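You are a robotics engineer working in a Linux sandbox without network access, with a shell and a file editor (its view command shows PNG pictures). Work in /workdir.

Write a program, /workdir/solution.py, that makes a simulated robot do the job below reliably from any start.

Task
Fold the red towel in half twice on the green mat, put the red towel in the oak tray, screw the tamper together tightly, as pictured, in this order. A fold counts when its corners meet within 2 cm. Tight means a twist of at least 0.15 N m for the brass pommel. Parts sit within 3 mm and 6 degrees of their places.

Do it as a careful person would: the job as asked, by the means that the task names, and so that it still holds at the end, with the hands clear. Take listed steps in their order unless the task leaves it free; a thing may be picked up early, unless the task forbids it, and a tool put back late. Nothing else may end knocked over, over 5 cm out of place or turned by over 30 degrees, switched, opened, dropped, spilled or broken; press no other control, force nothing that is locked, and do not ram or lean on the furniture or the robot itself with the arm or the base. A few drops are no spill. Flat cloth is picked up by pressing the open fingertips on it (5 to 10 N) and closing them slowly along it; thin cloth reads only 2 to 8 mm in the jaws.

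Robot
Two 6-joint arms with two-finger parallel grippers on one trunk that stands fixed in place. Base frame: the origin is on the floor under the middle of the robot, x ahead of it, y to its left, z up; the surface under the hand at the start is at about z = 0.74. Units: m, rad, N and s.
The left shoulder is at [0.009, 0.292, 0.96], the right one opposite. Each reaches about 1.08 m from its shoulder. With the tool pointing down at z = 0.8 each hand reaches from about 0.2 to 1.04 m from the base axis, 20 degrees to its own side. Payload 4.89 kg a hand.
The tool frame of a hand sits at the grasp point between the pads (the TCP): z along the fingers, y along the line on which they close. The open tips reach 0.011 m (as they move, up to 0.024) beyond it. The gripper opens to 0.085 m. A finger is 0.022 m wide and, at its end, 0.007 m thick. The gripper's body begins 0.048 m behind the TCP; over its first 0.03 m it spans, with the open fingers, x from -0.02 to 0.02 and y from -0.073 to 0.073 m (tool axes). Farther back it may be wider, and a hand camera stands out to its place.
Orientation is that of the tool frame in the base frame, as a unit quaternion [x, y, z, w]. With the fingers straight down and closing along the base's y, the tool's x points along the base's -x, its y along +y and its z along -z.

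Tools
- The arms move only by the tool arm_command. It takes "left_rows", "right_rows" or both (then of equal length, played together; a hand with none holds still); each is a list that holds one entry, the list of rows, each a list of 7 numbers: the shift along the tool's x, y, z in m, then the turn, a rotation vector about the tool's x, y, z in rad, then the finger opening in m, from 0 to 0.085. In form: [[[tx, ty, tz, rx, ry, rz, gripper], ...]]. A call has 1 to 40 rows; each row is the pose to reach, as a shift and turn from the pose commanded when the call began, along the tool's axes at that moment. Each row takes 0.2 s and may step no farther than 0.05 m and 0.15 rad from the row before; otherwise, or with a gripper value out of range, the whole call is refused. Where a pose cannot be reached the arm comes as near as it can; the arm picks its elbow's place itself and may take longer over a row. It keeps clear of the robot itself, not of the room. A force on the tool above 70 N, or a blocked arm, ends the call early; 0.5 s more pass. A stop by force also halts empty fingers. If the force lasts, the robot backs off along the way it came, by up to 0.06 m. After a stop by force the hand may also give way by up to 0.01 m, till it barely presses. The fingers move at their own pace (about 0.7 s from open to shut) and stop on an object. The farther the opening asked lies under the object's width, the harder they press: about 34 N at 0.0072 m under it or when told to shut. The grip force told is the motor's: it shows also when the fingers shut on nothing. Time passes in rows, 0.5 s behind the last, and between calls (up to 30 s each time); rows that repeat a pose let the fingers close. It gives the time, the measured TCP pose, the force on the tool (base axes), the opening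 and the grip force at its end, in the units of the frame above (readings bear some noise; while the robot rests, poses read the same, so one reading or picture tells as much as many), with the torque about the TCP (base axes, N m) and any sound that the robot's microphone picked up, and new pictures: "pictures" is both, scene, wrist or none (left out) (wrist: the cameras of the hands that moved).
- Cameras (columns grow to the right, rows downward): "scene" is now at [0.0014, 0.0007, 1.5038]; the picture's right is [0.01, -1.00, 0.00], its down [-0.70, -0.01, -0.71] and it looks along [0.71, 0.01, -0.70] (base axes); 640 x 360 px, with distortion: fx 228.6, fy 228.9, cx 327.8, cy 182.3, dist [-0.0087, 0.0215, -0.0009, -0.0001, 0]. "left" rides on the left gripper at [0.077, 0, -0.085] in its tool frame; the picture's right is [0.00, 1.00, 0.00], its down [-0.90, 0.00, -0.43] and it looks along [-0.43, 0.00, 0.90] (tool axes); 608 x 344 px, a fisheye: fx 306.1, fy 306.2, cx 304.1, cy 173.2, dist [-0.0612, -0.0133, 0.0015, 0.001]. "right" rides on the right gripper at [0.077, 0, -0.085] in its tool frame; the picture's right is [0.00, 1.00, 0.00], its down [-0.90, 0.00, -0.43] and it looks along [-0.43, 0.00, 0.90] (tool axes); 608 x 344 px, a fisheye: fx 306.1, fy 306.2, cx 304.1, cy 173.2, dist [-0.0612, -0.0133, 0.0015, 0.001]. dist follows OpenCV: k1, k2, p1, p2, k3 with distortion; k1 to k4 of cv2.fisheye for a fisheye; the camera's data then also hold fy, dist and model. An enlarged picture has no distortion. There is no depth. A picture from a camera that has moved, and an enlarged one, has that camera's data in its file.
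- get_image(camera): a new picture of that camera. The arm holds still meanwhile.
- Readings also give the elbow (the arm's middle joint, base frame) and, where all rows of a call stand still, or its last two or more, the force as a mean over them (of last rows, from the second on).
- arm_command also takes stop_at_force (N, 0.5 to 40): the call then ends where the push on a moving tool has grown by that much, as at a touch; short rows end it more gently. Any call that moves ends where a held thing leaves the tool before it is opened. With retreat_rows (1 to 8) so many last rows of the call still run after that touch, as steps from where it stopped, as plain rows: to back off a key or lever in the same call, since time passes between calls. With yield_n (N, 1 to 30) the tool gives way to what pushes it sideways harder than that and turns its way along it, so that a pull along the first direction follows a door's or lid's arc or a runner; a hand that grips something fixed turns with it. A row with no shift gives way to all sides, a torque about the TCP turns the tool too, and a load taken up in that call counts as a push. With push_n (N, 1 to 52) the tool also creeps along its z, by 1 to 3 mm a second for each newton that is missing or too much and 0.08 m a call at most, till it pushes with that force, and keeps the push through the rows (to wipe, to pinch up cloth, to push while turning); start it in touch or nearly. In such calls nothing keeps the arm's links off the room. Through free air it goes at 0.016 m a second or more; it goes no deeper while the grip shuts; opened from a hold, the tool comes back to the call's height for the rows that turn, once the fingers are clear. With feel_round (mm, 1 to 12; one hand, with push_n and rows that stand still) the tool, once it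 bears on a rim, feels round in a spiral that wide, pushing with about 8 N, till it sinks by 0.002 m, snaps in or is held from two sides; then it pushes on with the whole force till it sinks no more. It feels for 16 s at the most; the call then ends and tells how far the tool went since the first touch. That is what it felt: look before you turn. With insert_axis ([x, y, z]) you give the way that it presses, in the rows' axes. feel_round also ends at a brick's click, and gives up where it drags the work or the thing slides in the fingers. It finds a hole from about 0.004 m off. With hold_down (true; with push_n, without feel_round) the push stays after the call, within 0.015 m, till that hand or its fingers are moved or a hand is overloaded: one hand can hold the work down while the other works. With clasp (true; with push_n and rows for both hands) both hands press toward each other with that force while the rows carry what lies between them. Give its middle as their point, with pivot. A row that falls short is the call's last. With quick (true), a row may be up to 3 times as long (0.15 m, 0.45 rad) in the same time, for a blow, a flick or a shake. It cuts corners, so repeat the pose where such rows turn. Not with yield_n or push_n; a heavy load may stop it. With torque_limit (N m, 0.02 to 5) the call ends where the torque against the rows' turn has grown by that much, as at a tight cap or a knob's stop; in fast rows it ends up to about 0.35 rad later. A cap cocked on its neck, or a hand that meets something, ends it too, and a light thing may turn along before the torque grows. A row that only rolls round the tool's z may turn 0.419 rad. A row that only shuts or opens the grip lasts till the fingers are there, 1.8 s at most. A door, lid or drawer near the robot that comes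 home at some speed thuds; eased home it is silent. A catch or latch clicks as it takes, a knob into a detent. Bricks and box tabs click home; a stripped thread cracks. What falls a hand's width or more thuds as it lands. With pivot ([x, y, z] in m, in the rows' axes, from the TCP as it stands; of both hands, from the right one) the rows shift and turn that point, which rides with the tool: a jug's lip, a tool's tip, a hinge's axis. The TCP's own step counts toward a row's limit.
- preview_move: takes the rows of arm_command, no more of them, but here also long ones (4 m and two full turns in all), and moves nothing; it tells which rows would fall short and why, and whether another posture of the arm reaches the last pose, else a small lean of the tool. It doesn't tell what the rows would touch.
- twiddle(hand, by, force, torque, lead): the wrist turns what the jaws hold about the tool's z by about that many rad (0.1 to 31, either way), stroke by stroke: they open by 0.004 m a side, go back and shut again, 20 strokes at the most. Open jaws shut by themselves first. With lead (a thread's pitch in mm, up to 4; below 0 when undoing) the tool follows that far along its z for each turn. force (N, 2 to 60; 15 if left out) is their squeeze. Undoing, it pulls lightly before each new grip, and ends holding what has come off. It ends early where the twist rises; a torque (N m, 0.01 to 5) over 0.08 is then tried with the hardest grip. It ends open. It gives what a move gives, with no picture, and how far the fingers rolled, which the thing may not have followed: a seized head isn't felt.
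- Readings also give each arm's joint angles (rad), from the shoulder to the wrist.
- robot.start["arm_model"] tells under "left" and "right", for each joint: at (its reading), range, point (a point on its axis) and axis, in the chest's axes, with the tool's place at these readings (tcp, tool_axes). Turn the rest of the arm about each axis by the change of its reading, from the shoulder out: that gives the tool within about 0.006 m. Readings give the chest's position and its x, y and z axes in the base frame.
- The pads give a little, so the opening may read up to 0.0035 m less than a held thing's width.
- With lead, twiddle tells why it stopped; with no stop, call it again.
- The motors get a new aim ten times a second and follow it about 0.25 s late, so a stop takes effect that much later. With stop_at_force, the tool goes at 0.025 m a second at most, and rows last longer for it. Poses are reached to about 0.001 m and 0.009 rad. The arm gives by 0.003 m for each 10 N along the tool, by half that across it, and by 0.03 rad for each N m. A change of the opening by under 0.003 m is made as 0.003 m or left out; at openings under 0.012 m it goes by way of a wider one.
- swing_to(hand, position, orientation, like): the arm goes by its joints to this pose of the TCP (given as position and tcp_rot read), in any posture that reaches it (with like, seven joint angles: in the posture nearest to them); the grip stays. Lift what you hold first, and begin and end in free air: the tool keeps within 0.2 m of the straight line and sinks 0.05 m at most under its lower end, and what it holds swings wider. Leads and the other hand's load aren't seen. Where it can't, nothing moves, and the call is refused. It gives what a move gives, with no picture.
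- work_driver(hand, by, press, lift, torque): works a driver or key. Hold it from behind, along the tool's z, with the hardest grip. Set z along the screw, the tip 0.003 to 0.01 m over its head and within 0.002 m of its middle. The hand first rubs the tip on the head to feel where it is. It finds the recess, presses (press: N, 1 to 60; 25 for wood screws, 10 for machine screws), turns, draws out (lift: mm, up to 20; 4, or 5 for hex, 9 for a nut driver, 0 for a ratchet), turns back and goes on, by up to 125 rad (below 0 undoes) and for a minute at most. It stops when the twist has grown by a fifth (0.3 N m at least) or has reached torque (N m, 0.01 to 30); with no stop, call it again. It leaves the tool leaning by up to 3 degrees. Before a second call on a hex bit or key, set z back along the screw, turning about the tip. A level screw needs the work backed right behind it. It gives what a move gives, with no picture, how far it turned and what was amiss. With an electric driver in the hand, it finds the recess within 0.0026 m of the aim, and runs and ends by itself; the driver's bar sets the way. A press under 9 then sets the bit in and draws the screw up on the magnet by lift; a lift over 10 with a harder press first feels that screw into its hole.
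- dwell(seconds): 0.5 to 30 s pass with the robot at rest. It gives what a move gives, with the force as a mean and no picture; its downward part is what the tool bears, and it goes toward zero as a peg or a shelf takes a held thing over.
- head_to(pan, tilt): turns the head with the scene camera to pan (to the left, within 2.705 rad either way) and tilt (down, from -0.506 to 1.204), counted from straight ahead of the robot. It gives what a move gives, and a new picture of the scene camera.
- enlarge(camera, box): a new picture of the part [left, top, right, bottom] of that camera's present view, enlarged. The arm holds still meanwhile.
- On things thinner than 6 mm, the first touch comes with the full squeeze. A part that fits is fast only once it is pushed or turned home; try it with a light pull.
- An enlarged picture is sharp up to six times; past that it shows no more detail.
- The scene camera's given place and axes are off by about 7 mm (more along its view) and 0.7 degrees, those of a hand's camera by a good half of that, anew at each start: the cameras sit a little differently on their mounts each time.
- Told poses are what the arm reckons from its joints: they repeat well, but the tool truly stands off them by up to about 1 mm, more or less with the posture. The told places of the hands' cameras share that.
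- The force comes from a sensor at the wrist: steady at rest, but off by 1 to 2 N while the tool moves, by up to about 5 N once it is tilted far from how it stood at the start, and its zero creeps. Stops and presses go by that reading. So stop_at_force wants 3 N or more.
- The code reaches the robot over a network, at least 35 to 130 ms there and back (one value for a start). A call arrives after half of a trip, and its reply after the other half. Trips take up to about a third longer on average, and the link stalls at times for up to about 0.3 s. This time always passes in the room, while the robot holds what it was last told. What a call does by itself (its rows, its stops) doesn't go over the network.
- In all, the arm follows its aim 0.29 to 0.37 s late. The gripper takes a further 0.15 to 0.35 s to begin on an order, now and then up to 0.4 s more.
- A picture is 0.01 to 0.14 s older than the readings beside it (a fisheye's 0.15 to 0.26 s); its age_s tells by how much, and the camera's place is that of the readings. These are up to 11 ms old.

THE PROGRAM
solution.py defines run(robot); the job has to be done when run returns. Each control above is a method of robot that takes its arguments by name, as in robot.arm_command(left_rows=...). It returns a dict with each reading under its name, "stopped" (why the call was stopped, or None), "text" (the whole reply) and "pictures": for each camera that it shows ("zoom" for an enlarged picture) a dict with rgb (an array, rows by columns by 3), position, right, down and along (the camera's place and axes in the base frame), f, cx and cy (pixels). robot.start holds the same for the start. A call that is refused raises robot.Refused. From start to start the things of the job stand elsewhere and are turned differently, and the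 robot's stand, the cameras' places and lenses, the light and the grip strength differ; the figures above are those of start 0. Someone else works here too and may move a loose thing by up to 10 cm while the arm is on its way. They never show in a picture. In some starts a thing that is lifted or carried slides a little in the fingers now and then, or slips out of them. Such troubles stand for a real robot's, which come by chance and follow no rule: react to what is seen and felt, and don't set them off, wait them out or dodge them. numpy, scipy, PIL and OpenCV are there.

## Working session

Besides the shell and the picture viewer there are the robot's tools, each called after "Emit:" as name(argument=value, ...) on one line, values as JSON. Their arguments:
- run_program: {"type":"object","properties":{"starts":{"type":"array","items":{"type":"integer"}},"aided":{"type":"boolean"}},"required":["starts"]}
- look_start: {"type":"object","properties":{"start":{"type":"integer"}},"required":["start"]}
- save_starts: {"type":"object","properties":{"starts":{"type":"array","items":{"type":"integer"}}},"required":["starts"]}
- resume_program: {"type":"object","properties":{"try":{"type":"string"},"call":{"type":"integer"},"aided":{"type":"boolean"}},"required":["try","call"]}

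Start 0 reads:
clock: 0.0
left_position: [0.5551, 0.079, 1.0319]
left_tcp_rot: [0.0, 1.0, 0.001, 0.001]
left_wrist_force: [0.0, 0.0, 0.0]
left_torque: [0.0, 0.0, 0.0]
left_width: 0.085
left_grip_force: 0.2
left_joint angles: [0.379, 0.253, 0.0, 1.571, 1.824, 1.573, 0.379]
left_elbow: [0.1559, 0.3739, 1.372]
right_position: [0.6803, -0.3837, 0.9924]
right_tcp_rot: [0.0, 1.0, 0.0, 0.001]
right_wrist_force: [0.0, 0.0, 0.0]
right_torque: [0.0, 0.0, 0.0]
right_width: 0.085
right_grip_force: 0.0
right_joint angles: [-0.159, 0.326, 0.0, 1.578, 1.906, 1.571, -0.159]
right_elbow: [0.195, -0.4351, 1.3633]
chest position: [0.0001, 0.0001, 0.9602]
chest axes: [[1.0, 0.0, 0.0], [0.0, 1.0, 0.0], [0.0, 0.0, 1.0]]
head pan, tilt: [0.009, 0.778]
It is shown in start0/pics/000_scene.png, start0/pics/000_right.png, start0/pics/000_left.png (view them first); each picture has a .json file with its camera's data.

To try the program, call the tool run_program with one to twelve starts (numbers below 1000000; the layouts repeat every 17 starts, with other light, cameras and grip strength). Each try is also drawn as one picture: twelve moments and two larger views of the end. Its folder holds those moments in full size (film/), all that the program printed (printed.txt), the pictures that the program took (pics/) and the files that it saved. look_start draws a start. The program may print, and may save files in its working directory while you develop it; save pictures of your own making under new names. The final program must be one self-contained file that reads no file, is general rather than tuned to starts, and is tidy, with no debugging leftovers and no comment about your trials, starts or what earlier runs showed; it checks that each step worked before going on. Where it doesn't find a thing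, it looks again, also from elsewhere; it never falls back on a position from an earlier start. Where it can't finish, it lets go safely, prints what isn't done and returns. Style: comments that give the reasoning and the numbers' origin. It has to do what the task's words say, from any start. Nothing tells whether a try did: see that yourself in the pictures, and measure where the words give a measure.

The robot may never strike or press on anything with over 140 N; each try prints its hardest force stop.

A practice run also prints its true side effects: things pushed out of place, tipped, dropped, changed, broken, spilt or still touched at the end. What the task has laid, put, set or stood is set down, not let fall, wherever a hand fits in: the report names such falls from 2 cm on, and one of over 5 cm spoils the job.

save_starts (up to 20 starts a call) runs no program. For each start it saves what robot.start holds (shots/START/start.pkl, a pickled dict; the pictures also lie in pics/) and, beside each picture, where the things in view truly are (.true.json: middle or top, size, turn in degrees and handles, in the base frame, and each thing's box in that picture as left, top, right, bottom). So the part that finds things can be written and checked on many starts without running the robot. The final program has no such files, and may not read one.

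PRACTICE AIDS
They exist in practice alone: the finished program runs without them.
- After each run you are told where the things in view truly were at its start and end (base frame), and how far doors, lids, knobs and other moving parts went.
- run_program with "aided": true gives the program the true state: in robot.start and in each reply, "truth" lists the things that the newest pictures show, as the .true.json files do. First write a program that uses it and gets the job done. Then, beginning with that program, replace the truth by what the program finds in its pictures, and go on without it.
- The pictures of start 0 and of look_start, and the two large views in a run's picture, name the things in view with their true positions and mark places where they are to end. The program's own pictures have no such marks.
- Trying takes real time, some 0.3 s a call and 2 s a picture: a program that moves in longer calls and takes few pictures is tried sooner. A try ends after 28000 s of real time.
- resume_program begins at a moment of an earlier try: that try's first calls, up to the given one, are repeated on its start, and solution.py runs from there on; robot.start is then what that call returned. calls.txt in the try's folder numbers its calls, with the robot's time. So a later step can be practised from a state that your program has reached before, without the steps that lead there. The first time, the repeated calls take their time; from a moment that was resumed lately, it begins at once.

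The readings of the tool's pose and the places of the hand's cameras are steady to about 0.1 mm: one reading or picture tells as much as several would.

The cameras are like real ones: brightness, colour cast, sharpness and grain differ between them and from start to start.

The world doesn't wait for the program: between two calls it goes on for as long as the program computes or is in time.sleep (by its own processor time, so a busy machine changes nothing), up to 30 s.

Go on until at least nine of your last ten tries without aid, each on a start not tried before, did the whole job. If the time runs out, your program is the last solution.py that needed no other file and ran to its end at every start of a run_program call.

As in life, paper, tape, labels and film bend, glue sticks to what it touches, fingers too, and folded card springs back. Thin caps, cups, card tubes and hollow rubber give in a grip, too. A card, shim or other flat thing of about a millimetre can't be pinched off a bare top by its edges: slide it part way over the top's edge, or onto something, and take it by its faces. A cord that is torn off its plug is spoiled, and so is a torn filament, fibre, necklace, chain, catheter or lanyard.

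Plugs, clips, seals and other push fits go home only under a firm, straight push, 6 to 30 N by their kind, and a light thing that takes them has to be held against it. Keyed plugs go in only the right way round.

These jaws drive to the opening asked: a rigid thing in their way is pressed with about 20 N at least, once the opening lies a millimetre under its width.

```bash
cd /workdir; ls -laR . | head -50; cat start0/pics/*.json; nproc; free -g; python3 -c "import cv2, scipy, numpy; print(cv2.__version__, scipy.__version__, numpy.__version__)"; pip list 2>/dev/null
```

```text
.:
total 16
drwxr-xr-x  4 agent agent 4096 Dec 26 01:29 .
drwxr-xr-x 22 root  root  4096 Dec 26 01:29 ..
drwxr-xr-x  2 agent agent 4096 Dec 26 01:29 pics
drwxr-xr-x  3 agent agent 4096 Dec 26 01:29 start0

./pics:
total 8
drwxr-xr-x 2 agent agent 4096 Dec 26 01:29 .
drwxr-xr-x 4 agent agent 4096 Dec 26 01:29 ..

./start0:
total 12
drwxr-xr-x 3 agent agent 4096 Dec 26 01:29 .
drwxr-xr-x 4 agent agent 4096 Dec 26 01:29 ..
drwxr-xr-x 2 agent agent 4096 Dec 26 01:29 pics

./start0/pics:
total 876
drwxr-xr-x 2 agent agent   4096 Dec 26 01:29 .
drwxr-xr-x 3 agent agent   4096 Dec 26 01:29 ..
-rw-r--r-- 1 agent agent    271 Jan  1  1970 000_left.json
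-rw-r--r-- 1 agent agent 274419 Jan  1  1970 000_left.png
-rw-r--r-- 1 agent agent    271 Jan  1  1970 000_right.json
-rw-r--r-- 1 agent agent 288907 Jan  1  1970 000_right.png
-rw-r--r-- 1 agent agent    275 Jan  1  1970 000_scene.json
-rw-r--r-- 1 agent agent 308733 Jan  1  1970 000_scene.png
{"position": [0.4788, 0.0797, 1.1154], "right": [0.0009, 1.0, 0.0013], "down": [0.9022, -0.0014, 0.4315], "along": [0.4315, 0.0008, -0.9022], "f": 306.1, "cx": 304.1, "cy": 173.2, "fy": 306.2, "dist": [-0.0612, -0.0133, 0.0015, 0.001], "model": "fisheye", "age_s": 0.196}{"position": [0.6026, -0.3829, 1.0762], "right": [0.0006, 1.0, 0.0003], "down": [0.902, -0.0007, 0.4316], "along": [0.4316, -0.0001, -0.902], "f": 306.1, "cx": 304.1, "cy": 173.2, "fy": 306.2, "dist": [-0.0612, -0.0133, 0.0015, 0.001], "model": "fisheye", "age_s": 0.174}{"position": [0.0014, 0.0007, 1.5038], "right": [0.0087, -1.0, 0.0], "down": [-0.7026, -0.0061, -0.7116], "along": [0.7116, 0.0062, -0.7026], "f": 228.6, "cx": 327.8, "cy": 182.3, "fy": 228.9, "dist": [-0.0087, 0.0215, -0.0009, -0.0001, 0], "model": "radial", "age_s": 0.031}2
               total        used        free      shared  buff/cache   available
Mem:               3           0           3           0           0           3
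Swap:              0           0           0
4.12.0 1.16.1 2.3.5
```

View /workdir/start0/pics/000_scene.png

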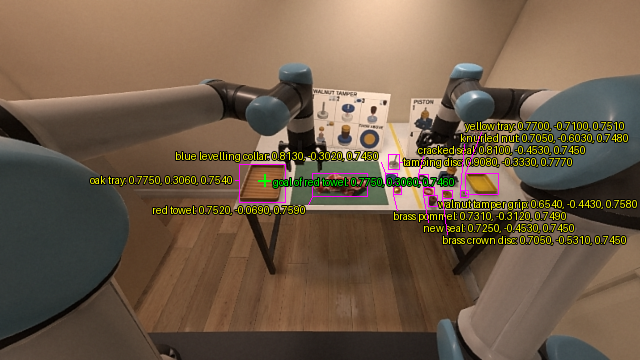

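View /workdir/start0/pics/000_right.png

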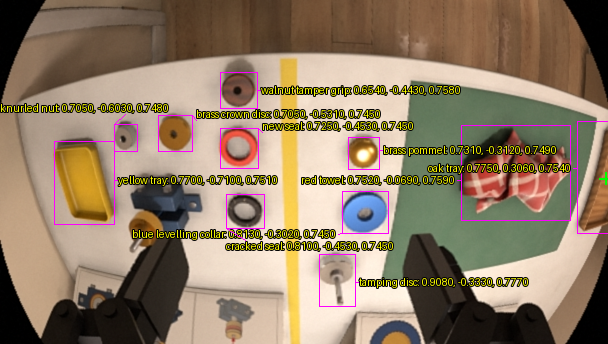

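View /workdir/start0/pics/000_left.png

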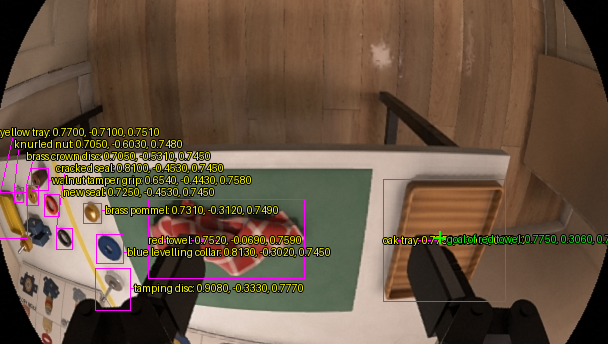

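Emit:
save_starts(starts=[0,1,2,3,4,5,6,7,8,9,10,11,12,13,14,15,16])

```text
shots/0: start.pkl, pics/000_scene.true.json, pics/000_right.true.json, pics/000_left.true.json
shots/1: start.pkl, pics/000_scene.true.json, pics/000_right.true.json, pics/000_left.true.json
shots/2: start.pkl, pics/000_scene.true.json, pics/000_right.true.json, pics/000_left.true.json
shots/3: start.pkl, pics/000_scene.true.json, pics/000_right.true.json, pics/000_left.true.json
shots/4: start.pkl, pics/000_scene.true.json, pics/000_right.true.json, pics/000_left.true.json
shots/5: start.pkl, pics/000_scene.true.json, pics/000_right.true.json, pics/000_left.true.json
shots/6: start.pkl, pics/000_scene.true.json, pics/000_right.true.json, pics/000_left.true.json
shots/7: start.pkl, pics/000_scene.true.json, pics/000_right.true.json, pics/000_left.true.json
shots/8: start.pkl, pics/000_scene.true.json, pics/000_right.true.json, pics/000_left.true.json
shots/9: start.pkl, pics/000_scene.true.json, pics/000_right.true.json, pics/000_left.true.json
shots/10: start.pkl, pics/000_scene.true.json, pics/000_right.true.json, pics/000_left.true.json
shots/11: start.pkl, pics/000_scene.true.json, pics/000_right.true.json, pics/000_left.true.json
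shots/12: start.pkl, pics/000_scene.true.json, pics/000_right.true.json, pics/000_left.true.json
shots/13: start.pkl, pics/000_scene.true.json, pics/000_right.true.json, pics/000_left.true.json
shots/14: start.pkl, pics/000_scene.true.json, pics/000_right.true.json, pics/000_left.true.json
shots/15: start.pkl, pics/000_scene.true.json, pics/000_right.true.json, pics/000_left.true.json
shots/16: start.pkl, pics/000_scene.true.json, pics/000_right.true.json, pics/000_left.true.json
```

```bash
cd /workdir; ls shots/0 shots/0/pics; cat shots/0/pics/000_scene.true.json; echo; python3 -c "
import pickle
s=pickle.load(open('shots/0/start.pkl','rb'))
for k,v in s.items():
    if k=='pictures':
        for c,p in v.items(): print(c,{a:(b if a!='rgb' else b.shape) for a,b in p.items()})
    else: print(k,':',v)
"
python3 -c "
import cv2,numpy as np
ims=[]
for i in range(17):
    im=cv2.imread(f'shots/{i}/pics/000_scene.png')[70:230,160:560]
    im=cv2.resize(im,None,fx=1.6,fy=1.6,interpolation=cv2.INTER_CUBIC)
    cv2.putText(im,str(i),(5,25),0,0.9,(0,255,255),2)
    ims.append(im)
ims.append(ims[0]*0)
cv2.imwrite('m_scene.png',np.vstack([np.hstack(ims[i:i+3]) for i in range(0,18,3)]))
"
```

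```text
shots/0:
pics
start.pkl

shots/0/pics:
000_left.json
000_left.png
000_left.true.json
000_right.json
000_right.png
000_right.true.json
000_scene.json
000_scene.png
000_scene.true.json
{"time_s": 0.0, "things": [{"name": "red towel", "centre": [0.752, -0.069, 0.759], "corners": [[0.753, 0.078, 0.752], [0.709, 0.045, 0.743], [0.736, -0.168, 0.756], [0.823, -0.126, 0.743]], "top_z": 0.799, "own_corners": [[0.696, -0.089, 0.743], [0.788, -0.161, 0.748], [0.823, -0.126, 0.743], [0.709, 0.045, 0.743]], "lies_open": 0.23, "box": [312, 173, 367, 196]}, {"name": "green mat", "top": [0.795, -0.045, 0.742], "size": [0.424, 0.294], "yaw": -90.0}, {"name": "towel tray", "top": [0.775, 0.306, 0.746], "size": [0.16, 0.216], "yaw": -90.0}, {"name": "tamping disc", "centre": [0.908, -0.333, 0.777], "size": [0.049, 0.049, 0.074], "yaw": -94.0, "tilt": 0, "foot_top_z": [0.74, 0.814], "box": [388, 154, 399, 169]}, {"name": "blue levelling collar", "centre": [0.813, -0.302, 0.745], "size": [0.058, 0.055, 0.01], "yaw": 6.0, "tilt": 0, "foot_top_z": [0.74, 0.75], "box": [385, 173, 397, 183]}, {"name": "walnut tamper grip", "centre": [0.654, -0.443, 0.758], "size": [0.034, 0.032, 0.036], "yaw": -44.0, "tilt": 0, "foot_top_z": [0.74, 0.776], "box": [428, 195, 437, 206]}, {"name": "brass pommel", "centre": [0.731, -0.312, 0.749], "size": [0.034, 0.033, 0.018], "yaw": -172.0, "tilt": 0, "foot_top_z": [0.74, 0.758], "box": [393, 186, 401, 194]}, {"name": "new seal", "centre": [0.725, -0.453, 0.745], "size": [0.044, 0.044, 0.01], "yaw": -90.0, "tilt": 0, "foot_top_z": [0.74, 0.75], "box": [423, 187, 434, 195]}, {"name": "cracked seal", "centre": [0.81, -0.453, 0.745], "size": [0.044, 0.044, 0.01], "yaw": -90.0, "tilt": 0, "foot_top_z": [0.74, 0.75], "box": [418, 174, 428, 182]}, {"name": "brass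 crown disc", "centre": [0.705, -0.531, 0.745], "size": [0.041, 0.039, 0.01], "yaw": -90.0, "tilt": 0, "foot_top_z": [0.74, 0.75], "box": [442, 190, 452, 198]}, {"name": "knurled nut", "centre": [0.705, -0.603, 0.748], "size": [0.03, 0.029, 0.016], "yaw": -90.0, "tilt": 0, "foot_top_z": [0.74, 0.756], "box": [460, 190, 468, 197]}, {"name": "yellow tray", "centre": [0.77, -0.71, 0.751], "size": [0.095, 0.12, 0.022], "yaw": -90.0, "tilt": 0, "foot_top_z": [0.74, 0.762], "box": [465, 173, 498, 194]}, {"name": "oak tray", "centre": [0.775, 0.306, 0.754], "size": [0.172, 0.228, 0.028], "yaw": -90.0, "tilt": 0, "foot_top_z": [0.74, 0.768], "box": [239, 164, 285, 202]}]}
stopped : None
text : clock: 0.0
left_position: [0.5551, 0.079, 1.0319]
left_tcp_rot: [0.0, 1.0, 0.001, 0.001]
left_wrist_force: [0.0, 0.0, 0.0]
left_torque: [0.0, 0.0, 0.0]
left_width: 0.085
left_grip_force: 0.2
left_joint angles: [0.379, 0.253, 0.0, 1.571, 1.824, 1.573, 0.379]
left_elbow: [0.1559, 0.3739, 1.372]
right_position: [0.6803, -0.3837, 0.9924]
right_tcp_rot: [0.0, 1.0, 0.0, 0.001]
right_wrist_force: [0.0, 0.0, 0.0]
right_torque: [0.0, 0.0, 0.0]
right_width: 0.085
right_grip_force: 0.0
right_joint angles: [-0.159, 0.326, 0.0, 1.578, 1.906, 1.571, -0.159]
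right_elbow: [0.195, -0.4351, 1.3633]
chest position: [0.0001, 0.0001, 0.9602]
chest axes: [[1.0, 0.0, 0.0], [0.0, 1.0, 0.0], [0.0, 0.0, 1.0]]
head pan, tilt: [0.009, 0.778]
clock : 0.0
left_position : [0.5551, 0.079, 1.0319]
left_tcp_rot : [0.0, 1.0, 0.001, 0.001]
left_wrist_force : [0.0, 0.0, 0.0]
left_torque : [0.0, 0.0, 0.0]
left_width : 0.085
left_grip_force : 0.2
left_joint angles : [0.379, 0.253, 0.0, 1.571, 1.824, 1.573, 0.379]
left_elbow : [0.1559, 0.3739, 1.372]
right_position : [0.6803, -0.3837, 0.9924]
right_tcp_rot : [0.0, 1.0, 0.0, 0.001]
right_wrist_force : [0.0, 0.0, 0.0]
right_torque : [0.0, 0.0, 0.0]
right_width : 0.085
right_grip_force : 0.0
right_joint angles : [-0.159, 0.326, 0.0, 1.578, 1.906, 1.571, -0.159]
right_elbow : [0.195, -0.4351, 1.3633]
chest position : [0.0001, 0.0001, 0.9602]
chest axes : [[1.0, 0.0, 0.0], [0.0, 1.0, 0.0], [0.0, 0.0, 1.0]]
head pan, tilt : [0.009, 0.778]
scene {'position': array([1.4000e-03, 7.0000e-04, 1.5038e+00]), 'right': array([ 0.0087, -1.    ,  0.    ]), 'down': array([-0.7026, -0.0061, -0.7116]), 'along': array([ 0.7116,  0.0062, -0.7026]), 'f': 228.6, 'cx': 327.8, 'cy': 182.3, 'fy': 228.9, 'dist': array([-0.0087,  0.0215, -0.0009, -0.0001,  0.    ]), 'model': 'radial', 'age_s': 0.031, 'rgb': (360, 640, 3)}
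right {'position': array([ 0.6026, -0.3829,  1.0762]), 'right': array([6.e-04, 1.e+00, 3.e-04]), 'down': array([ 9.020e-01, -7.000e-04,  4.316e-01]), 'along': array([ 4.316e-01, -1.000e-04, -9.020e-01]), 'f': 306.1, 'cx': 304.1, 'cy': 173.2, 'fy': 306.2, 'dist': array([-0.0612, -0.0133,  0.0015,  0.001 ]), 'model': 'fisheye', 'age_s': 0.174, 'rgb': (344, 608, 3)}
left {'position': array([0.4788, 0.0797, 1.1154]), 'right': array([9.0e-04, 1.0e+00, 1.3e-03]), 'down': array([ 0.9022, -0.0014,  0.4315]), 'along': array([ 4.315e-01,  8.000e-04, -9.022e-01]), 'f': 306.1, 'cx': 304.1, 'cy': 173.2, 'fy': 306.2, 'dist': array([-0.0612, -0.0133,  0.0015,  0.001 ]), 'model': 'fisheye', 'age_s': 0.196, 'rgb': (344, 608, 3)}
arm_model : {'left': {'at': [0.37874, 0.25255, 0.0, 1.5701, 1.82369, 1.57237, 0.37839], 'range': [[-2.96706, 2.96706], [-1.65806, 1.95477], [0.0, 0.0], [0.03491, 2.86234], [-1.15192, 4.76475], [-2.96706, 2.96706], [-3.05433, 3.05433]], 'point': [[0.06, 0.42, 0.0], [0.009, 0.2918, 0.0], [0.009, 0.2918, 0.0], [0.1561, 0.3742, 0.4115], [0.5088, 0.2338, 0.3138], [0.4618, 0.1159, 0.3138], [0.5549, 0.079, 0.2139]], 'axis': [[0.0, 0.0, -1.0], [0.3698, 0.9291, 0.0], [0.0, 0.0, 0.0], [0.3698, 0.9291, 0.0], [-0.3698, -0.9291, 0.0], [0.9291, -0.3698, 0.001], [-0.0015, -0.001, 1.0]], 'slides': [False, False, False, False, False, False, False], 'tcp': [0.5551, 0.0791, 0.0719], 'tool_axes': [[-1.0, 0.0003, -0.0015], [0.0003, 1.0, 0.001], [0.0015, 0.001, -1.0]]}, 'right': {'at': [-0.15865, 0.32603, 0.0, 1.57848, 1.9059, 1.57097, -0.15848], 'range': [[-2.96706, 2.96706], [-1.65806, 1.95477], [0.0, 0.0], [0.03491, 2.86234], [-1.15192, 4.76475], [-2.96706, 2.96706], [-3.05433, 3.05433]], 'point': [[0.06, -0.42, 0.0], [0.0818, -0.2837, 0.0], [0.0818, -0.2837, 0.0], [0.1955, -0.4346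, 0.4026], [0.5612, -0.4931, 0.2743], [0.5813, -0.3677, 0.2743], [0.6802, -0.3836, 0.1744]], 'axis': [[0.0, 0.0, 1.0], [0.1581, 0.9874, 0.0], [0.0, 0.0, 0.0], [0.1581, 0.9874, 0.0], [-0.1581, -0.9874, 0.0], [-0.9874, 0.1581, -0.0015], [0.0015, -0.0004, -1.0]], 'slides': [False, False, False, False, False, False, False], 'tcp': [0.6804, -0.3836, 0.0324], 'tool_axes': [[-1.0, 0.0002, -0.0015], [0.0002, 1.0, -0.0004], [0.0015, -0.0004, -1.0]]}}
```

View /workdir/m_scene.png

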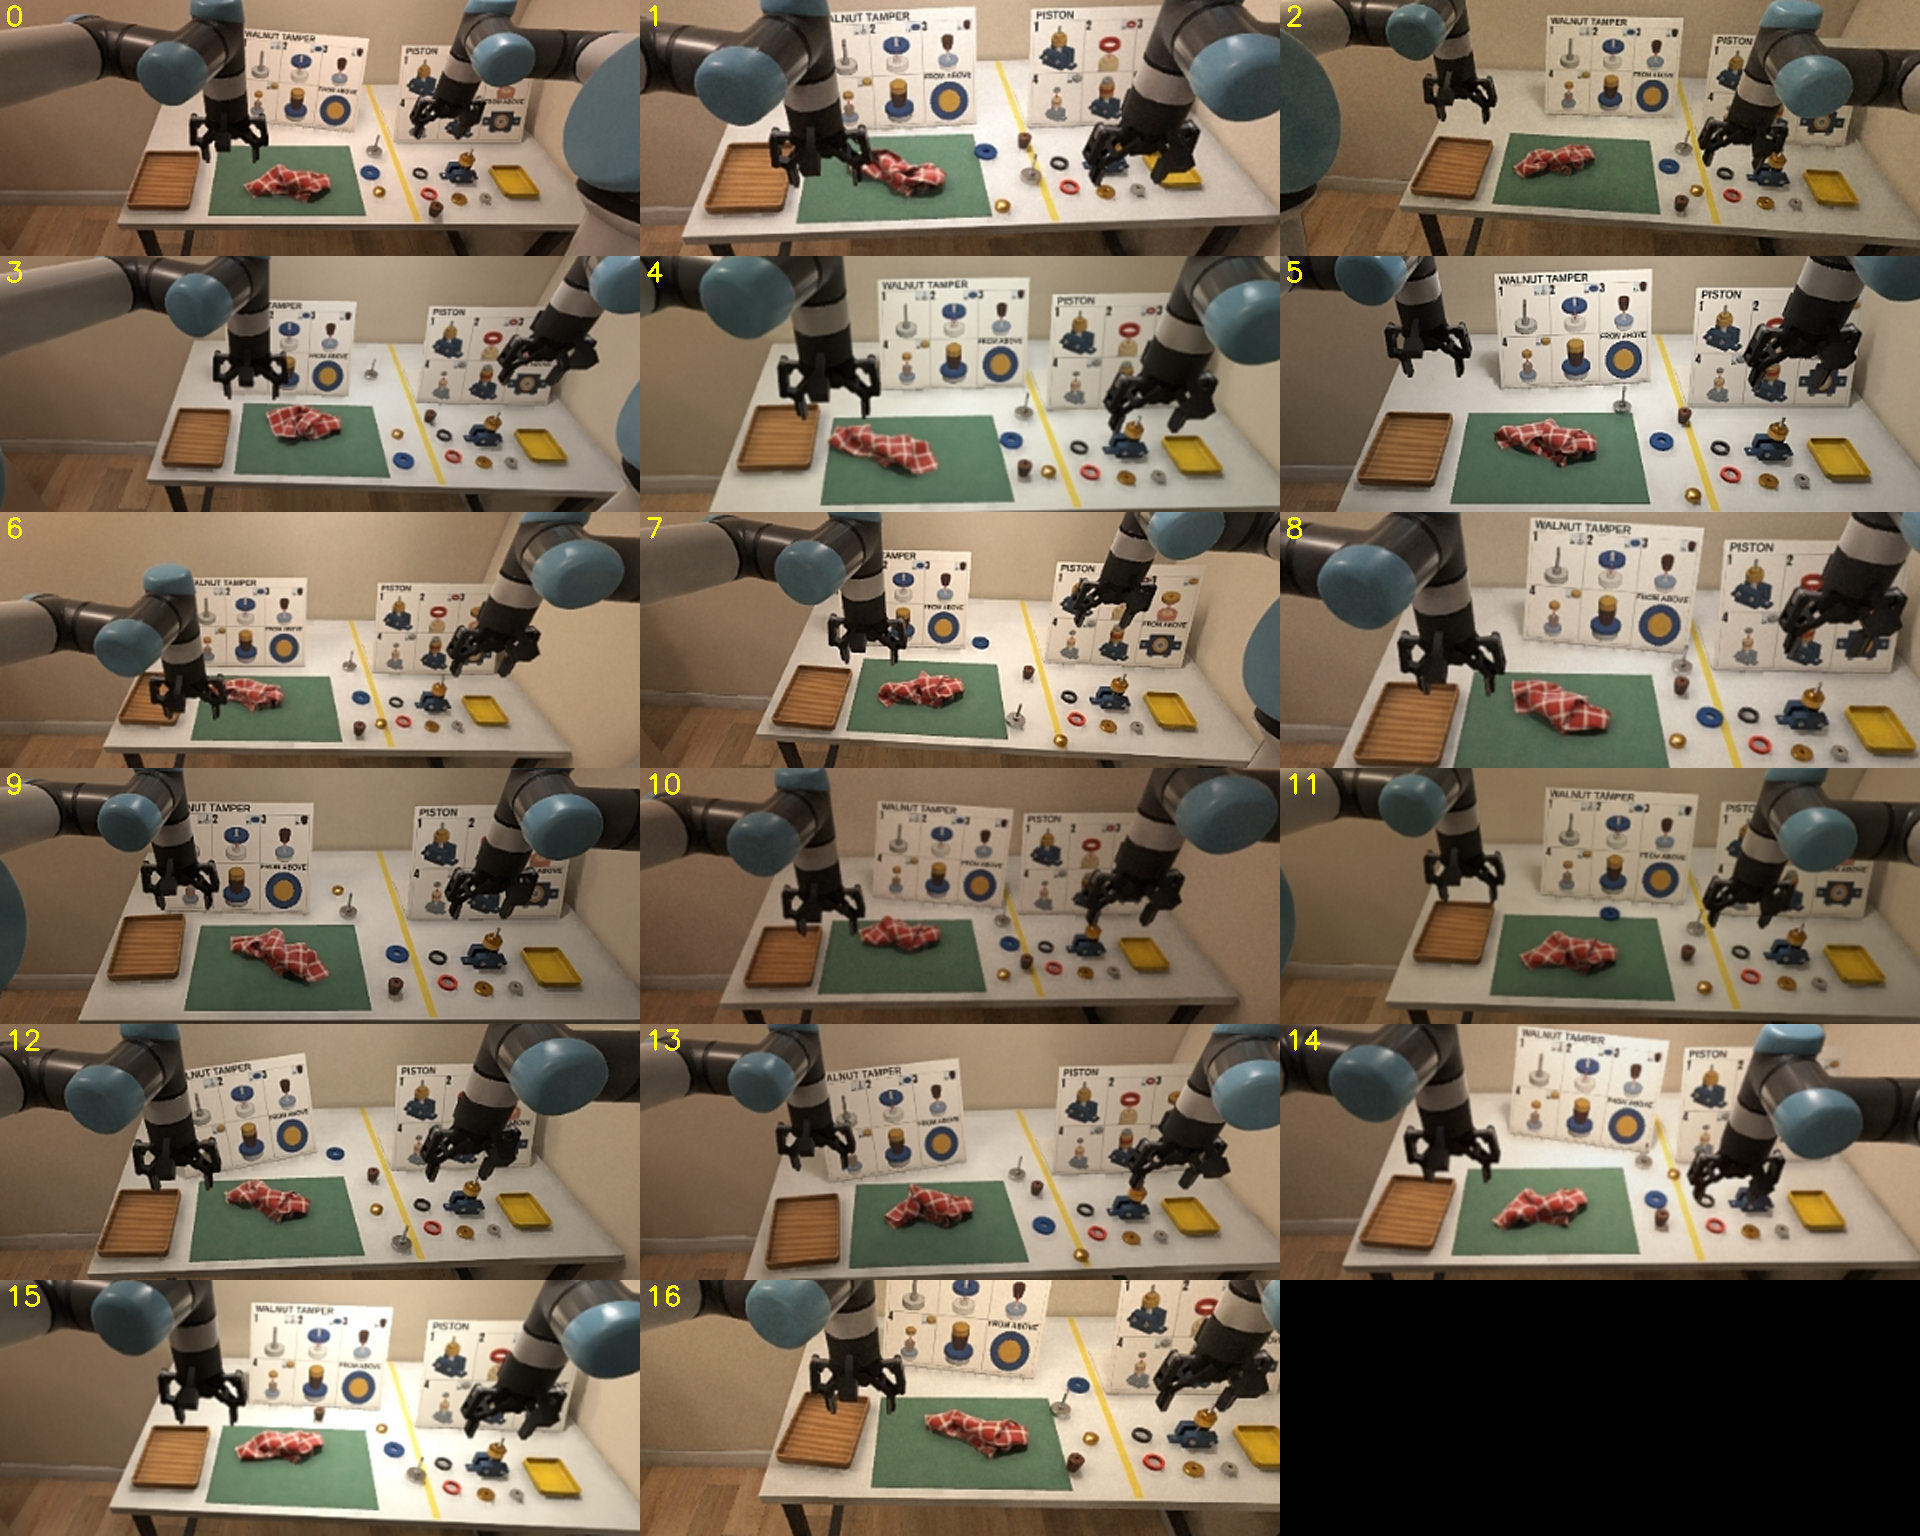

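```bash
cd /workdir; python3 -c "
import json,pickle,numpy as np
for i in range(17):
    T={}
    for c in ['scene','left','right']:
        for t in json.load(open(f'shots/{i}/pics/000_{c}.true.json'))['things']: T[t['name']]=t
    s=pickle.load(open(f'shots/{i}/start.pkl','rb'))
    print('==',i, s['left_position'],s['right_position'],s['head pan, tilt'], s['chest position'], s['pictures']['scene']['f'],s['pictures']['left']['f'])
    t=T['red towel']; print(' towel',t['centre'],t['top_z'],t['lies_open'],t['own_corners'])
    print(' mat',T['green mat'],'tray',T['towel tray']['top'],T['towel tray']['size'],T['towel tray']['yaw'])
    for n in ['tamping disc','blue levelling collar','walnut tamper grip','brass pommel']:
        if n in T: print('  ',n,T[n]['centre'],T[n]['size'],T[n]['tilt'],end=';')
    print()
    print('  others',[n for n in T])if i<2 else None
"
python3 -c "
import cv2,numpy as np
ims=[]
for i in range(17):
    im=cv2.imread(f'shots/{i}/pics/000_right.png')
    cv2.putText(im,str(i),(5,25),0,0.9,(0,255,255),2)
    ims.append(im)
ims.append(ims[0]*0)
cv2.imwrite('m_right.png',np.vstack([np.hstack(ims[i:i+3]) for i in range(0,18,3)]))
"
```

```text
== 0 [0.5551, 0.079, 1.0319] [0.6803, -0.3837, 0.9924] [0.009, 0.778] [0.0001, 0.0001, 0.9602] 228.6 306.1
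 towel [0.752, -0.069, 0.759] 0.799 0.23 [[0.696, -0.089, 0.743], [0.788, -0.161, 0.748], [0.823, -0.126, 0.743], [0.709, 0.045, 0.743]]
 mat {'name': 'green mat', 'top': [0.795, -0.045, 0.742], 'size': [0.424, 0.294], 'yaw': -90.0} tray [0.775, 0.306, 0.746] [0.16, 0.216] -90.0
   tamping disc [0.908, -0.333, 0.777] [0.049, 0.049, 0.074] 0;   blue levelling collar [0.813, -0.302, 0.745] [0.058, 0.055, 0.01] 0;   walnut tamper grip [0.654, -0.443, 0.758] [0.034, 0.032, 0.036] 0;   brass pommel [0.731, -0.312, 0.749] [0.034, 0.033, 0.018] 0;
  others ['red towel', 'green mat', 'towel tray', 'tamping disc', 'blue levelling collar', 'walnut tamper grip', 'brass pommel', 'new seal', 'cracked seal', 'brass crown disc', 'knurled nut', 'yellow tray', 'oak tray']
== 1 [0.5503, 0.1069, 1.0014] [0.5124, -0.348, 1.0219] [-0.033, 0.752] [-0.0, -0.0, 0.96] 288.6 306.1
 towel [0.83, -0.013, 0.76] 0.805 0.21 [[0.754, -0.026, 0.746], [0.821, -0.111, 0.744], [0.84, -0.098, 0.759], [0.848, 0.105, 0.744]]
 mat {'name': 'green mat', 'top': [0.845, 0.005, 0.742], 'size': [0.424, 0.294], 'yaw': -90.0} tray [0.842, 0.336, 0.746] [0.16, 0.216] -90.0
   tamping disc [0.814, -0.321, 0.777] [0.049, 0.049, 0.074] 0;   blue levelling collar [0.912, -0.229, 0.746] [0.058, 0.055, 0.01] 2;   walnut tamper grip [0.935, -0.33, 0.758] [0.034, 0.032, 0.036] 0;   brass pommel [0.72, -0.236, 0.749] [0.034, 0.033, 0.018] 0;
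  others ['red towel', 'green mat', 'towel tray', 'tamping disc', 'blue levelling collar', 'walnut tamper grip', 'brass pommel', 'new seal', 'brass crown disc', 'knurled nut', 'cracked seal', 'oak tray']
== 2 [0.701, 0.2557, 1.0054] [0.6224, -0.2932, 0.9877] [0.08, 0.759] [-0.0001, -0.0001, 0.96] 254.1 306.1
 towel [0.862, 0.061, 0.762] 0.798 0.2 [[0.81, 0.041, 0.744], [0.916, -0.017, 0.745], [0.929, 0.005, 0.747], [0.796, 0.152, 0.743]]
 mat {'name': 'green mat', 'top': [0.845, 0.005, 0.742], 'size': [0.424, 0.294], 'yaw': -90.0} tray [0.814, 0.347, 0.746] [0.16, 0.216] -93.0
   tamping disc [0.955, -0.303, 0.777] [0.049, 0.049, 0.074] 0;   blue levelling collar [0.877, -0.252, 0.745] [0.058, 0.055, 0.01] 0;   walnut tamper grip [0.72, -0.26, 0.758] [0.034, 0.032, 0.036] 0;   brass pommel [0.784, -0.312, 0.749] [0.034, 0.033, 0.018] 0;
== 3 [0.5579, 0.055, 1.0576] [0.5929, -0.5027, 1.0782] [0.03, 0.785] [0.0, -0.0, 0.96] 220.6 306.1
 towel [0.783, -0.088, 0.763] 0.803 0.25 [[0.728, -0.098, 0.743], [0.813, -0.185, 0.749], [0.817, -0.104, 0.795], [0.804, 0.027, 0.743]]
 mat {'name': 'green mat', 'top': [0.745, -0.095, 0.742], 'size': [0.424, 0.294], 'yaw': -90.0} tray [0.723, 0.239, 0.746] [0.16, 0.216] -91.0
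   tamping disc [1.057, -0.33, 0.777] [0.049, 0.049, 0.074] 0;   blue levelling collar [0.655, -0.357, 0.745] [0.058, 0.055, 0.01] 0;   walnut tamper grip [0.827, -0.474, 0.758] [0.034, 0.032, 0.036] 0;   brass pommel [0.758, -0.362, 0.749] [0.034, 0.033, 0.018] 0;
== 4 [0.5521, 0.093, 1.0792] [0.5337, -0.3918, 1.057] [-0.028, 0.738] [-0.0001, 0.0, 0.9601] 282.0 306.1
 towel [0.814, 0.034, 0.758] 0.79 0.29 [[0.756, 0.031, 0.743], [0.75, -0.1, 0.745], [0.862, -0.028, 0.743], [0.876, 0.157, 0.743]]
 mat {'name': 'green mat', 'top': [0.795, -0.045, 0.742], 'size': [0.424, 0.294], 'yaw': -90.0} tray [0.862, 0.291, 0.746] [0.16, 0.216] -89.0
   tamping disc [0.944, -0.343, 0.777] [0.049, 0.049, 0.074] 0;   blue levelling collar [0.841, -0.289, 0.745] [0.058, 0.055, 0.01] 0;   walnut tamper grip [0.728, -0.295, 0.758] [0.034, 0.032, 0.036] 0;   brass pommel [0.728, -0.355, 0.749] [0.034, 0.033, 0.018] 0;
== 5 [0.6913, 0.2207, 1.0198] [0.5607, -0.3597, 1.0902] [0.01, 0.757] [0.0, -0.0001, 0.9602] 279.9 306.1
 towel [0.772, -0.002, 0.76] 0.793 0.25 [[0.697, -0.026, 0.743], [0.777, -0.102, 0.748], [0.811, -0.078, 0.743], [0.759, 0.121, 0.744]]
 mat {'name': 'green mat', 'top': [0.745, 0.005, 0.742], 'size': [0.424, 0.294], 'yaw': -90.0} tray [0.755, 0.342, 0.746] [0.16, 0.216] -92.0
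   tamping disc [0.908, -0.184, 0.778] [0.049, 0.049, 0.074] 3;   blue levelling collar [0.783, -0.266, 0.745] [0.058, 0.055, 0.01] 0;   walnut tamper grip [0.86, -0.334, 0.758] [0.034, 0.032, 0.036] 0;   brass pommel [0.614, -0.304, 0.749] [0.034, 0.033, 0.018] 0;
== 6 [0.5392, 0.1544, 0.9974] [0.5719, -0.4102, 1.0885] [0.007, 0.703] [-0.0001, 0.0001, 0.96] 227.3 306.1
 towel [0.882, 0.06, 0.76] 0.79 0.25 [[0.809, 0.048, 0.745], [0.879, -0.044, 0.746], [0.907, -0.039, 0.745], [0.905, 0.193, 0.743]]
 mat {'name': 'green mat', 'top': [0.845, 0.005, 0.742], 'size': [0.424, 0.294], 'yaw': -90.0} tray [0.863, 0.351, 0.746] [0.16, 0.216] -93.0
   tamping disc [1.043, -0.284, 0.777] [0.049, 0.049, 0.074] 0;   blue levelling collar [0.881, -0.296, 0.745] [0.058, 0.055, 0.01] 0;   walnut tamper grip [0.73, -0.26, 0.758] [0.034, 0.032, 0.036] 0;   brass pommel [0.763, -0.333, 0.749] [0.034, 0.033, 0.018] 0;
== 7 [0.5463, 0.1248, 1.0392] [0.6774, -0.3561, 1.0567] [0.079, 0.787] [-0.0, -0.0002, 0.9599] 227.6 306.1
 towel [0.746, 0.007, 0.762] 0.799 0.22 [[0.693, -0.021, 0.743], [0.791, -0.085, 0.749], [0.799, -0.05, 0.743], [0.687, 0.12, 0.744]]
 mat {'name': 'green mat', 'top': [0.745, 0.005, 0.742], 'size': [0.424, 0.294], 'yaw': -90.0} tray [0.707, 0.329, 0.746] [0.16, 0.216] -93.0
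   tamping disc [0.657, -0.235, 0.777] [0.049, 0.049, 0.074] 0;   blue levelling collar [0.998, -0.165, 0.745] [0.058, 0.055, 0.01] 0;   walnut tamper grip [0.841, -0.295, 0.758] [0.034, 0.032, 0.036] 0;   brass pommel [0.597, -0.343, 0.749] [0.034, 0.033, 0.018] 0;
== 8 [0.5368, 0.162, 1.0202] [0.5757, -0.3686, 1.0715] [0.031, 0.752] [0.0, 0.0, 0.9599] 299.6 306.1
 towel [0.763, 0.007, 0.76] 0.799 0.24 [[0.69, 0.002, 0.743], [0.752, -0.091, 0.747], [0.785, -0.05, 0.771], [0.826, 0.122, 0.743]]
 mat {'name': 'green mat', 'top': [0.745, 0.005, 0.742], 'size': [0.424, 0.294], 'yaw': -90.0} tray [0.713, 0.328, 0.746] [0.16, 0.216] -91.0
   tamping disc [0.917, -0.284, 0.777] [0.049, 0.049, 0.074] 0;   blue levelling collar [0.752, -0.317, 0.745] [0.058, 0.055, 0.01] 0;   walnut tamper grip [0.836, -0.266, 0.758] [0.034, 0.032, 0.036] 0;   brass pommel [0.679, -0.235, 0.749] [0.034, 0.033, 0.018] 0;
== 9 [0.6768, 0.1905, 0.9889] [0.6271, -0.3793, 0.9996] [0.01, 0.764] [-0.0001, 0.0, 0.96] 262.8 306.1
 towel [0.766, 0.001, 0.758] 0.792 0.28 [[0.706, 0.003, 0.743], [0.702, -0.126, 0.745], [0.819, -0.067, 0.743], [0.793, 0.129, 0.743]]
 mat {'name': 'green mat', 'top': [0.745, 0.005, 0.742], 'size': [0.424, 0.294], 'yaw': -90.0} tray [0.799, 0.342, 0.746] [0.16, 0.216] -86.0
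   tamping disc [0.94, -0.198, 0.777] [0.049, 0.049, 0.074] 0;   blue levelling collar [0.773, -0.303, 0.745] [0.058, 0.055, 0.01] 0;   walnut tamper grip [0.651, -0.27, 0.758] [0.034, 0.032, 0.036] 0;   brass pommel [1.046, -0.179, 0.749] [0.034, 0.033, 0.018] 0;
== 10 [0.6072, 0.1434, 1.024] [0.5585, -0.3734, 1.0789] [-0.016, 0.733] [-0.0001, 0.0001, 0.9599] 252.1 306.1
 towel [0.903, 0.003, 0.763] 0.813 0.22 [[0.847, -0.022, 0.743], [0.929, -0.102, 0.761], [0.949, -0.042, 0.749], [0.892, 0.107, 0.743]]
 mat {'name': 'green mat', 'top': [0.845, 0.005, 0.742], 'size': [0.424, 0.294], 'yaw': -90.0} tray [0.828, 0.324, 0.746] [0.16, 0.216] -89.0
   tamping disc [0.976, -0.301, 0.777] [0.049, 0.049, 0.074] 0;   blue levelling collar [0.875, -0.304, 0.745] [0.058, 0.055, 0.01] 0;   walnut tamper grip [0.783, -0.327, 0.758] [0.034, 0.032, 0.036] 0;   brass pommel [0.75, -0.262, 0.749] [0.034, 0.033, 0.018] 0;
== 11 [0.6697, 0.1876, 1.0075] [0.6396, -0.3268, 0.9848] [0.031, 0.761] [-0.0001, -0.0, 0.9601] 267.4 306.1
 towel [0.776, -0.03, 0.76] 0.798 0.22 [[0.72, -0.046, 0.743], [0.806, -0.128, 0.749], [0.827, -0.101, 0.743], [0.73, 0.079, 0.743]]
 mat {'name': 'green mat', 'top': [0.795, -0.045, 0.742], 'size': [0.424, 0.294], 'yaw': -90.0} tray [0.856, 0.287, 0.746] [0.16, 0.216] -92.0
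   tamping disc [0.894, -0.356, 0.777] [0.049, 0.049, 0.074] 0;   blue levelling collar [0.952, -0.129, 0.747] [0.058, 0.055, 0.01] 3;   walnut tamper grip [0.786, -0.31, 0.758] [0.034, 0.032, 0.036] 0;   brass pommel [0.683, -0.333, 0.749] [0.034, 0.033, 0.018] 0;
== 12 [0.5446, 0.1333, 1.0326] [0.5176, -0.3561, 1.0611] [-0.047, 0.771] [0.0, -0.0, 0.96] 248.7 306.1
 towel [0.784, -0.039, 0.759] 0.794 0.22 [[0.705, -0.056, 0.747], [0.779, -0.14, 0.748], [0.804, -0.127, 0.743], [0.795, 0.085, 0.743]]
 mat {'name': 'green mat', 'top': [0.745, -0.045, 0.742], 'size': [0.424, 0.294], 'yaw': -90.0} tray [0.725, 0.304, 0.746] [0.16, 0.216] -92.0
   tamping disc [0.622, -0.355, 0.777] [0.049, 0.049, 0.074] 0;   blue levelling collar [1.004, -0.252, 0.745] [0.058, 0.055, 0.01] 0;   walnut tamper grip [0.878, -0.34, 0.758] [0.034, 0.032, 0.036] 0;   brass pommel [0.747, -0.323, 0.749] [0.034, 0.033, 0.018] 0;
== 13 [0.6587, 0.1529, 1.0018] [0.5533, -0.4857, 1.0179] [-0.04, 0.766] [0.0, 0.0, 0.9599] 252.0 306.1
 towel [0.768, -0.094, 0.766] 0.821 0.2 [[0.71, -0.116, 0.747], [0.8, -0.196, 0.75], [0.831, -0.125, 0.743], [0.717, 0.011, 0.743]]
 mat {'name': 'green mat', 'top': [0.745, -0.095, 0.742], 'size': [0.424, 0.294], 'yaw': -90.0} tray [0.715, 0.236, 0.746] [0.16, 0.216] -85.0
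   tamping disc [0.911, -0.353, 0.777] [0.049, 0.049, 0.074] 0;   blue levelling collar [0.708, -0.376, 0.745] [0.058, 0.055, 0.01] 0;   walnut tamper grip [0.837, -0.388, 0.758] [0.034, 0.032, 0.036] 0;   brass pommel [0.606, -0.437, 0.749] [0.034, 0.033, 0.018] 0;
== 14 [0.5397, 0.1513, 1.0329] [0.5365, -0.3127, 0.9841] [-0.017, 0.777] [-0.0001, 0.0, 0.9599] 263.7 306.1
 towel [0.731, 0.002, 0.76] 0.795 0.22 [[0.675, -0.051, 0.745], [0.786, -0.076, 0.746], [0.798, -0.062, 0.743], [0.667, 0.106, 0.744]]
 mat {'name': 'green mat', 'top': [0.745, 0.005, 0.742], 'size': [0.424, 0.294], 'yaw': -90.0} tray [0.725, 0.335, 0.746] [0.16, 0.216] -96.0
   tamping disc [0.909, -0.269, 0.777] [0.049, 0.049, 0.074] 0;   blue levelling collar [0.765, -0.276, 0.745] [0.058, 0.055, 0.01] 0;   walnut tamper grip [0.688, -0.272, 0.758] [0.034, 0.032, 0.036] 0;   brass pommel [0.859, -0.342, 0.749] [0.034, 0.033, 0.018] 0;
== 15 [0.5365, 0.164, 1.0624] [0.5459, -0.3543, 1.0411] [0.065, 0.784] [-0.0002, 0.0001, 0.96] 242.0 306.1
 towel [0.798, 0.028, 0.76] 0.793 0.23 [[0.74, -0.005, 0.743], [0.846, -0.066, 0.75], [0.858, -0.021, 0.743], [0.757, 0.139, 0.743]]
 mat {'name': 'green mat', 'top': [0.745, 0.005, 0.742], 'size': [0.424, 0.294], 'yaw': -90.0} tray [0.746, 0.333, 0.746] [0.16, 0.216] -89.0
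   tamping disc [0.711, -0.32, 0.777] [0.049, 0.049, 0.074] 0;   blue levelling collar [0.808, -0.279, 0.745] [0.058, 0.055, 0.01] 0;   walnut tamper grip [0.94, -0.072, 0.758] [0.034, 0.032, 0.036] 0;   brass pommel [0.896, -0.257, 0.749] [0.034, 0.033, 0.018] 0;
== 16 [0.5496, 0.1099, 1.012] [0.5564, -0.4228, 1.0176] [0.037, 0.831] [0.0001, 0.0, 0.9601] 282.7 306.1
 towel [0.754, -0.129, 0.76] 0.796 0.22 [[0.676, -0.143, 0.745], [0.76, -0.226, 0.747], [0.778, -0.225, 0.757], [0.77, -0.007, 0.743]]
 mat {'name': 'green mat', 'top': [0.745, -0.095, 0.742], 'size': [0.424, 0.294], 'yaw': -90.0} tray [0.764, 0.241, 0.746] [0.16, 0.216] -97.0
   tamping disc [0.841, -0.33, 0.778] [0.049, 0.049, 0.074] 3;   blue levelling collar [0.943, -0.396, 0.745] [0.058, 0.055, 0.01] 0;   walnut tamper grip [0.656, -0.321, 0.759] [0.034, 0.032, 0.036] 6;   brass pommel [0.745, -0.381, 0.749] [0.034, 0.033, 0.018] 0;
```

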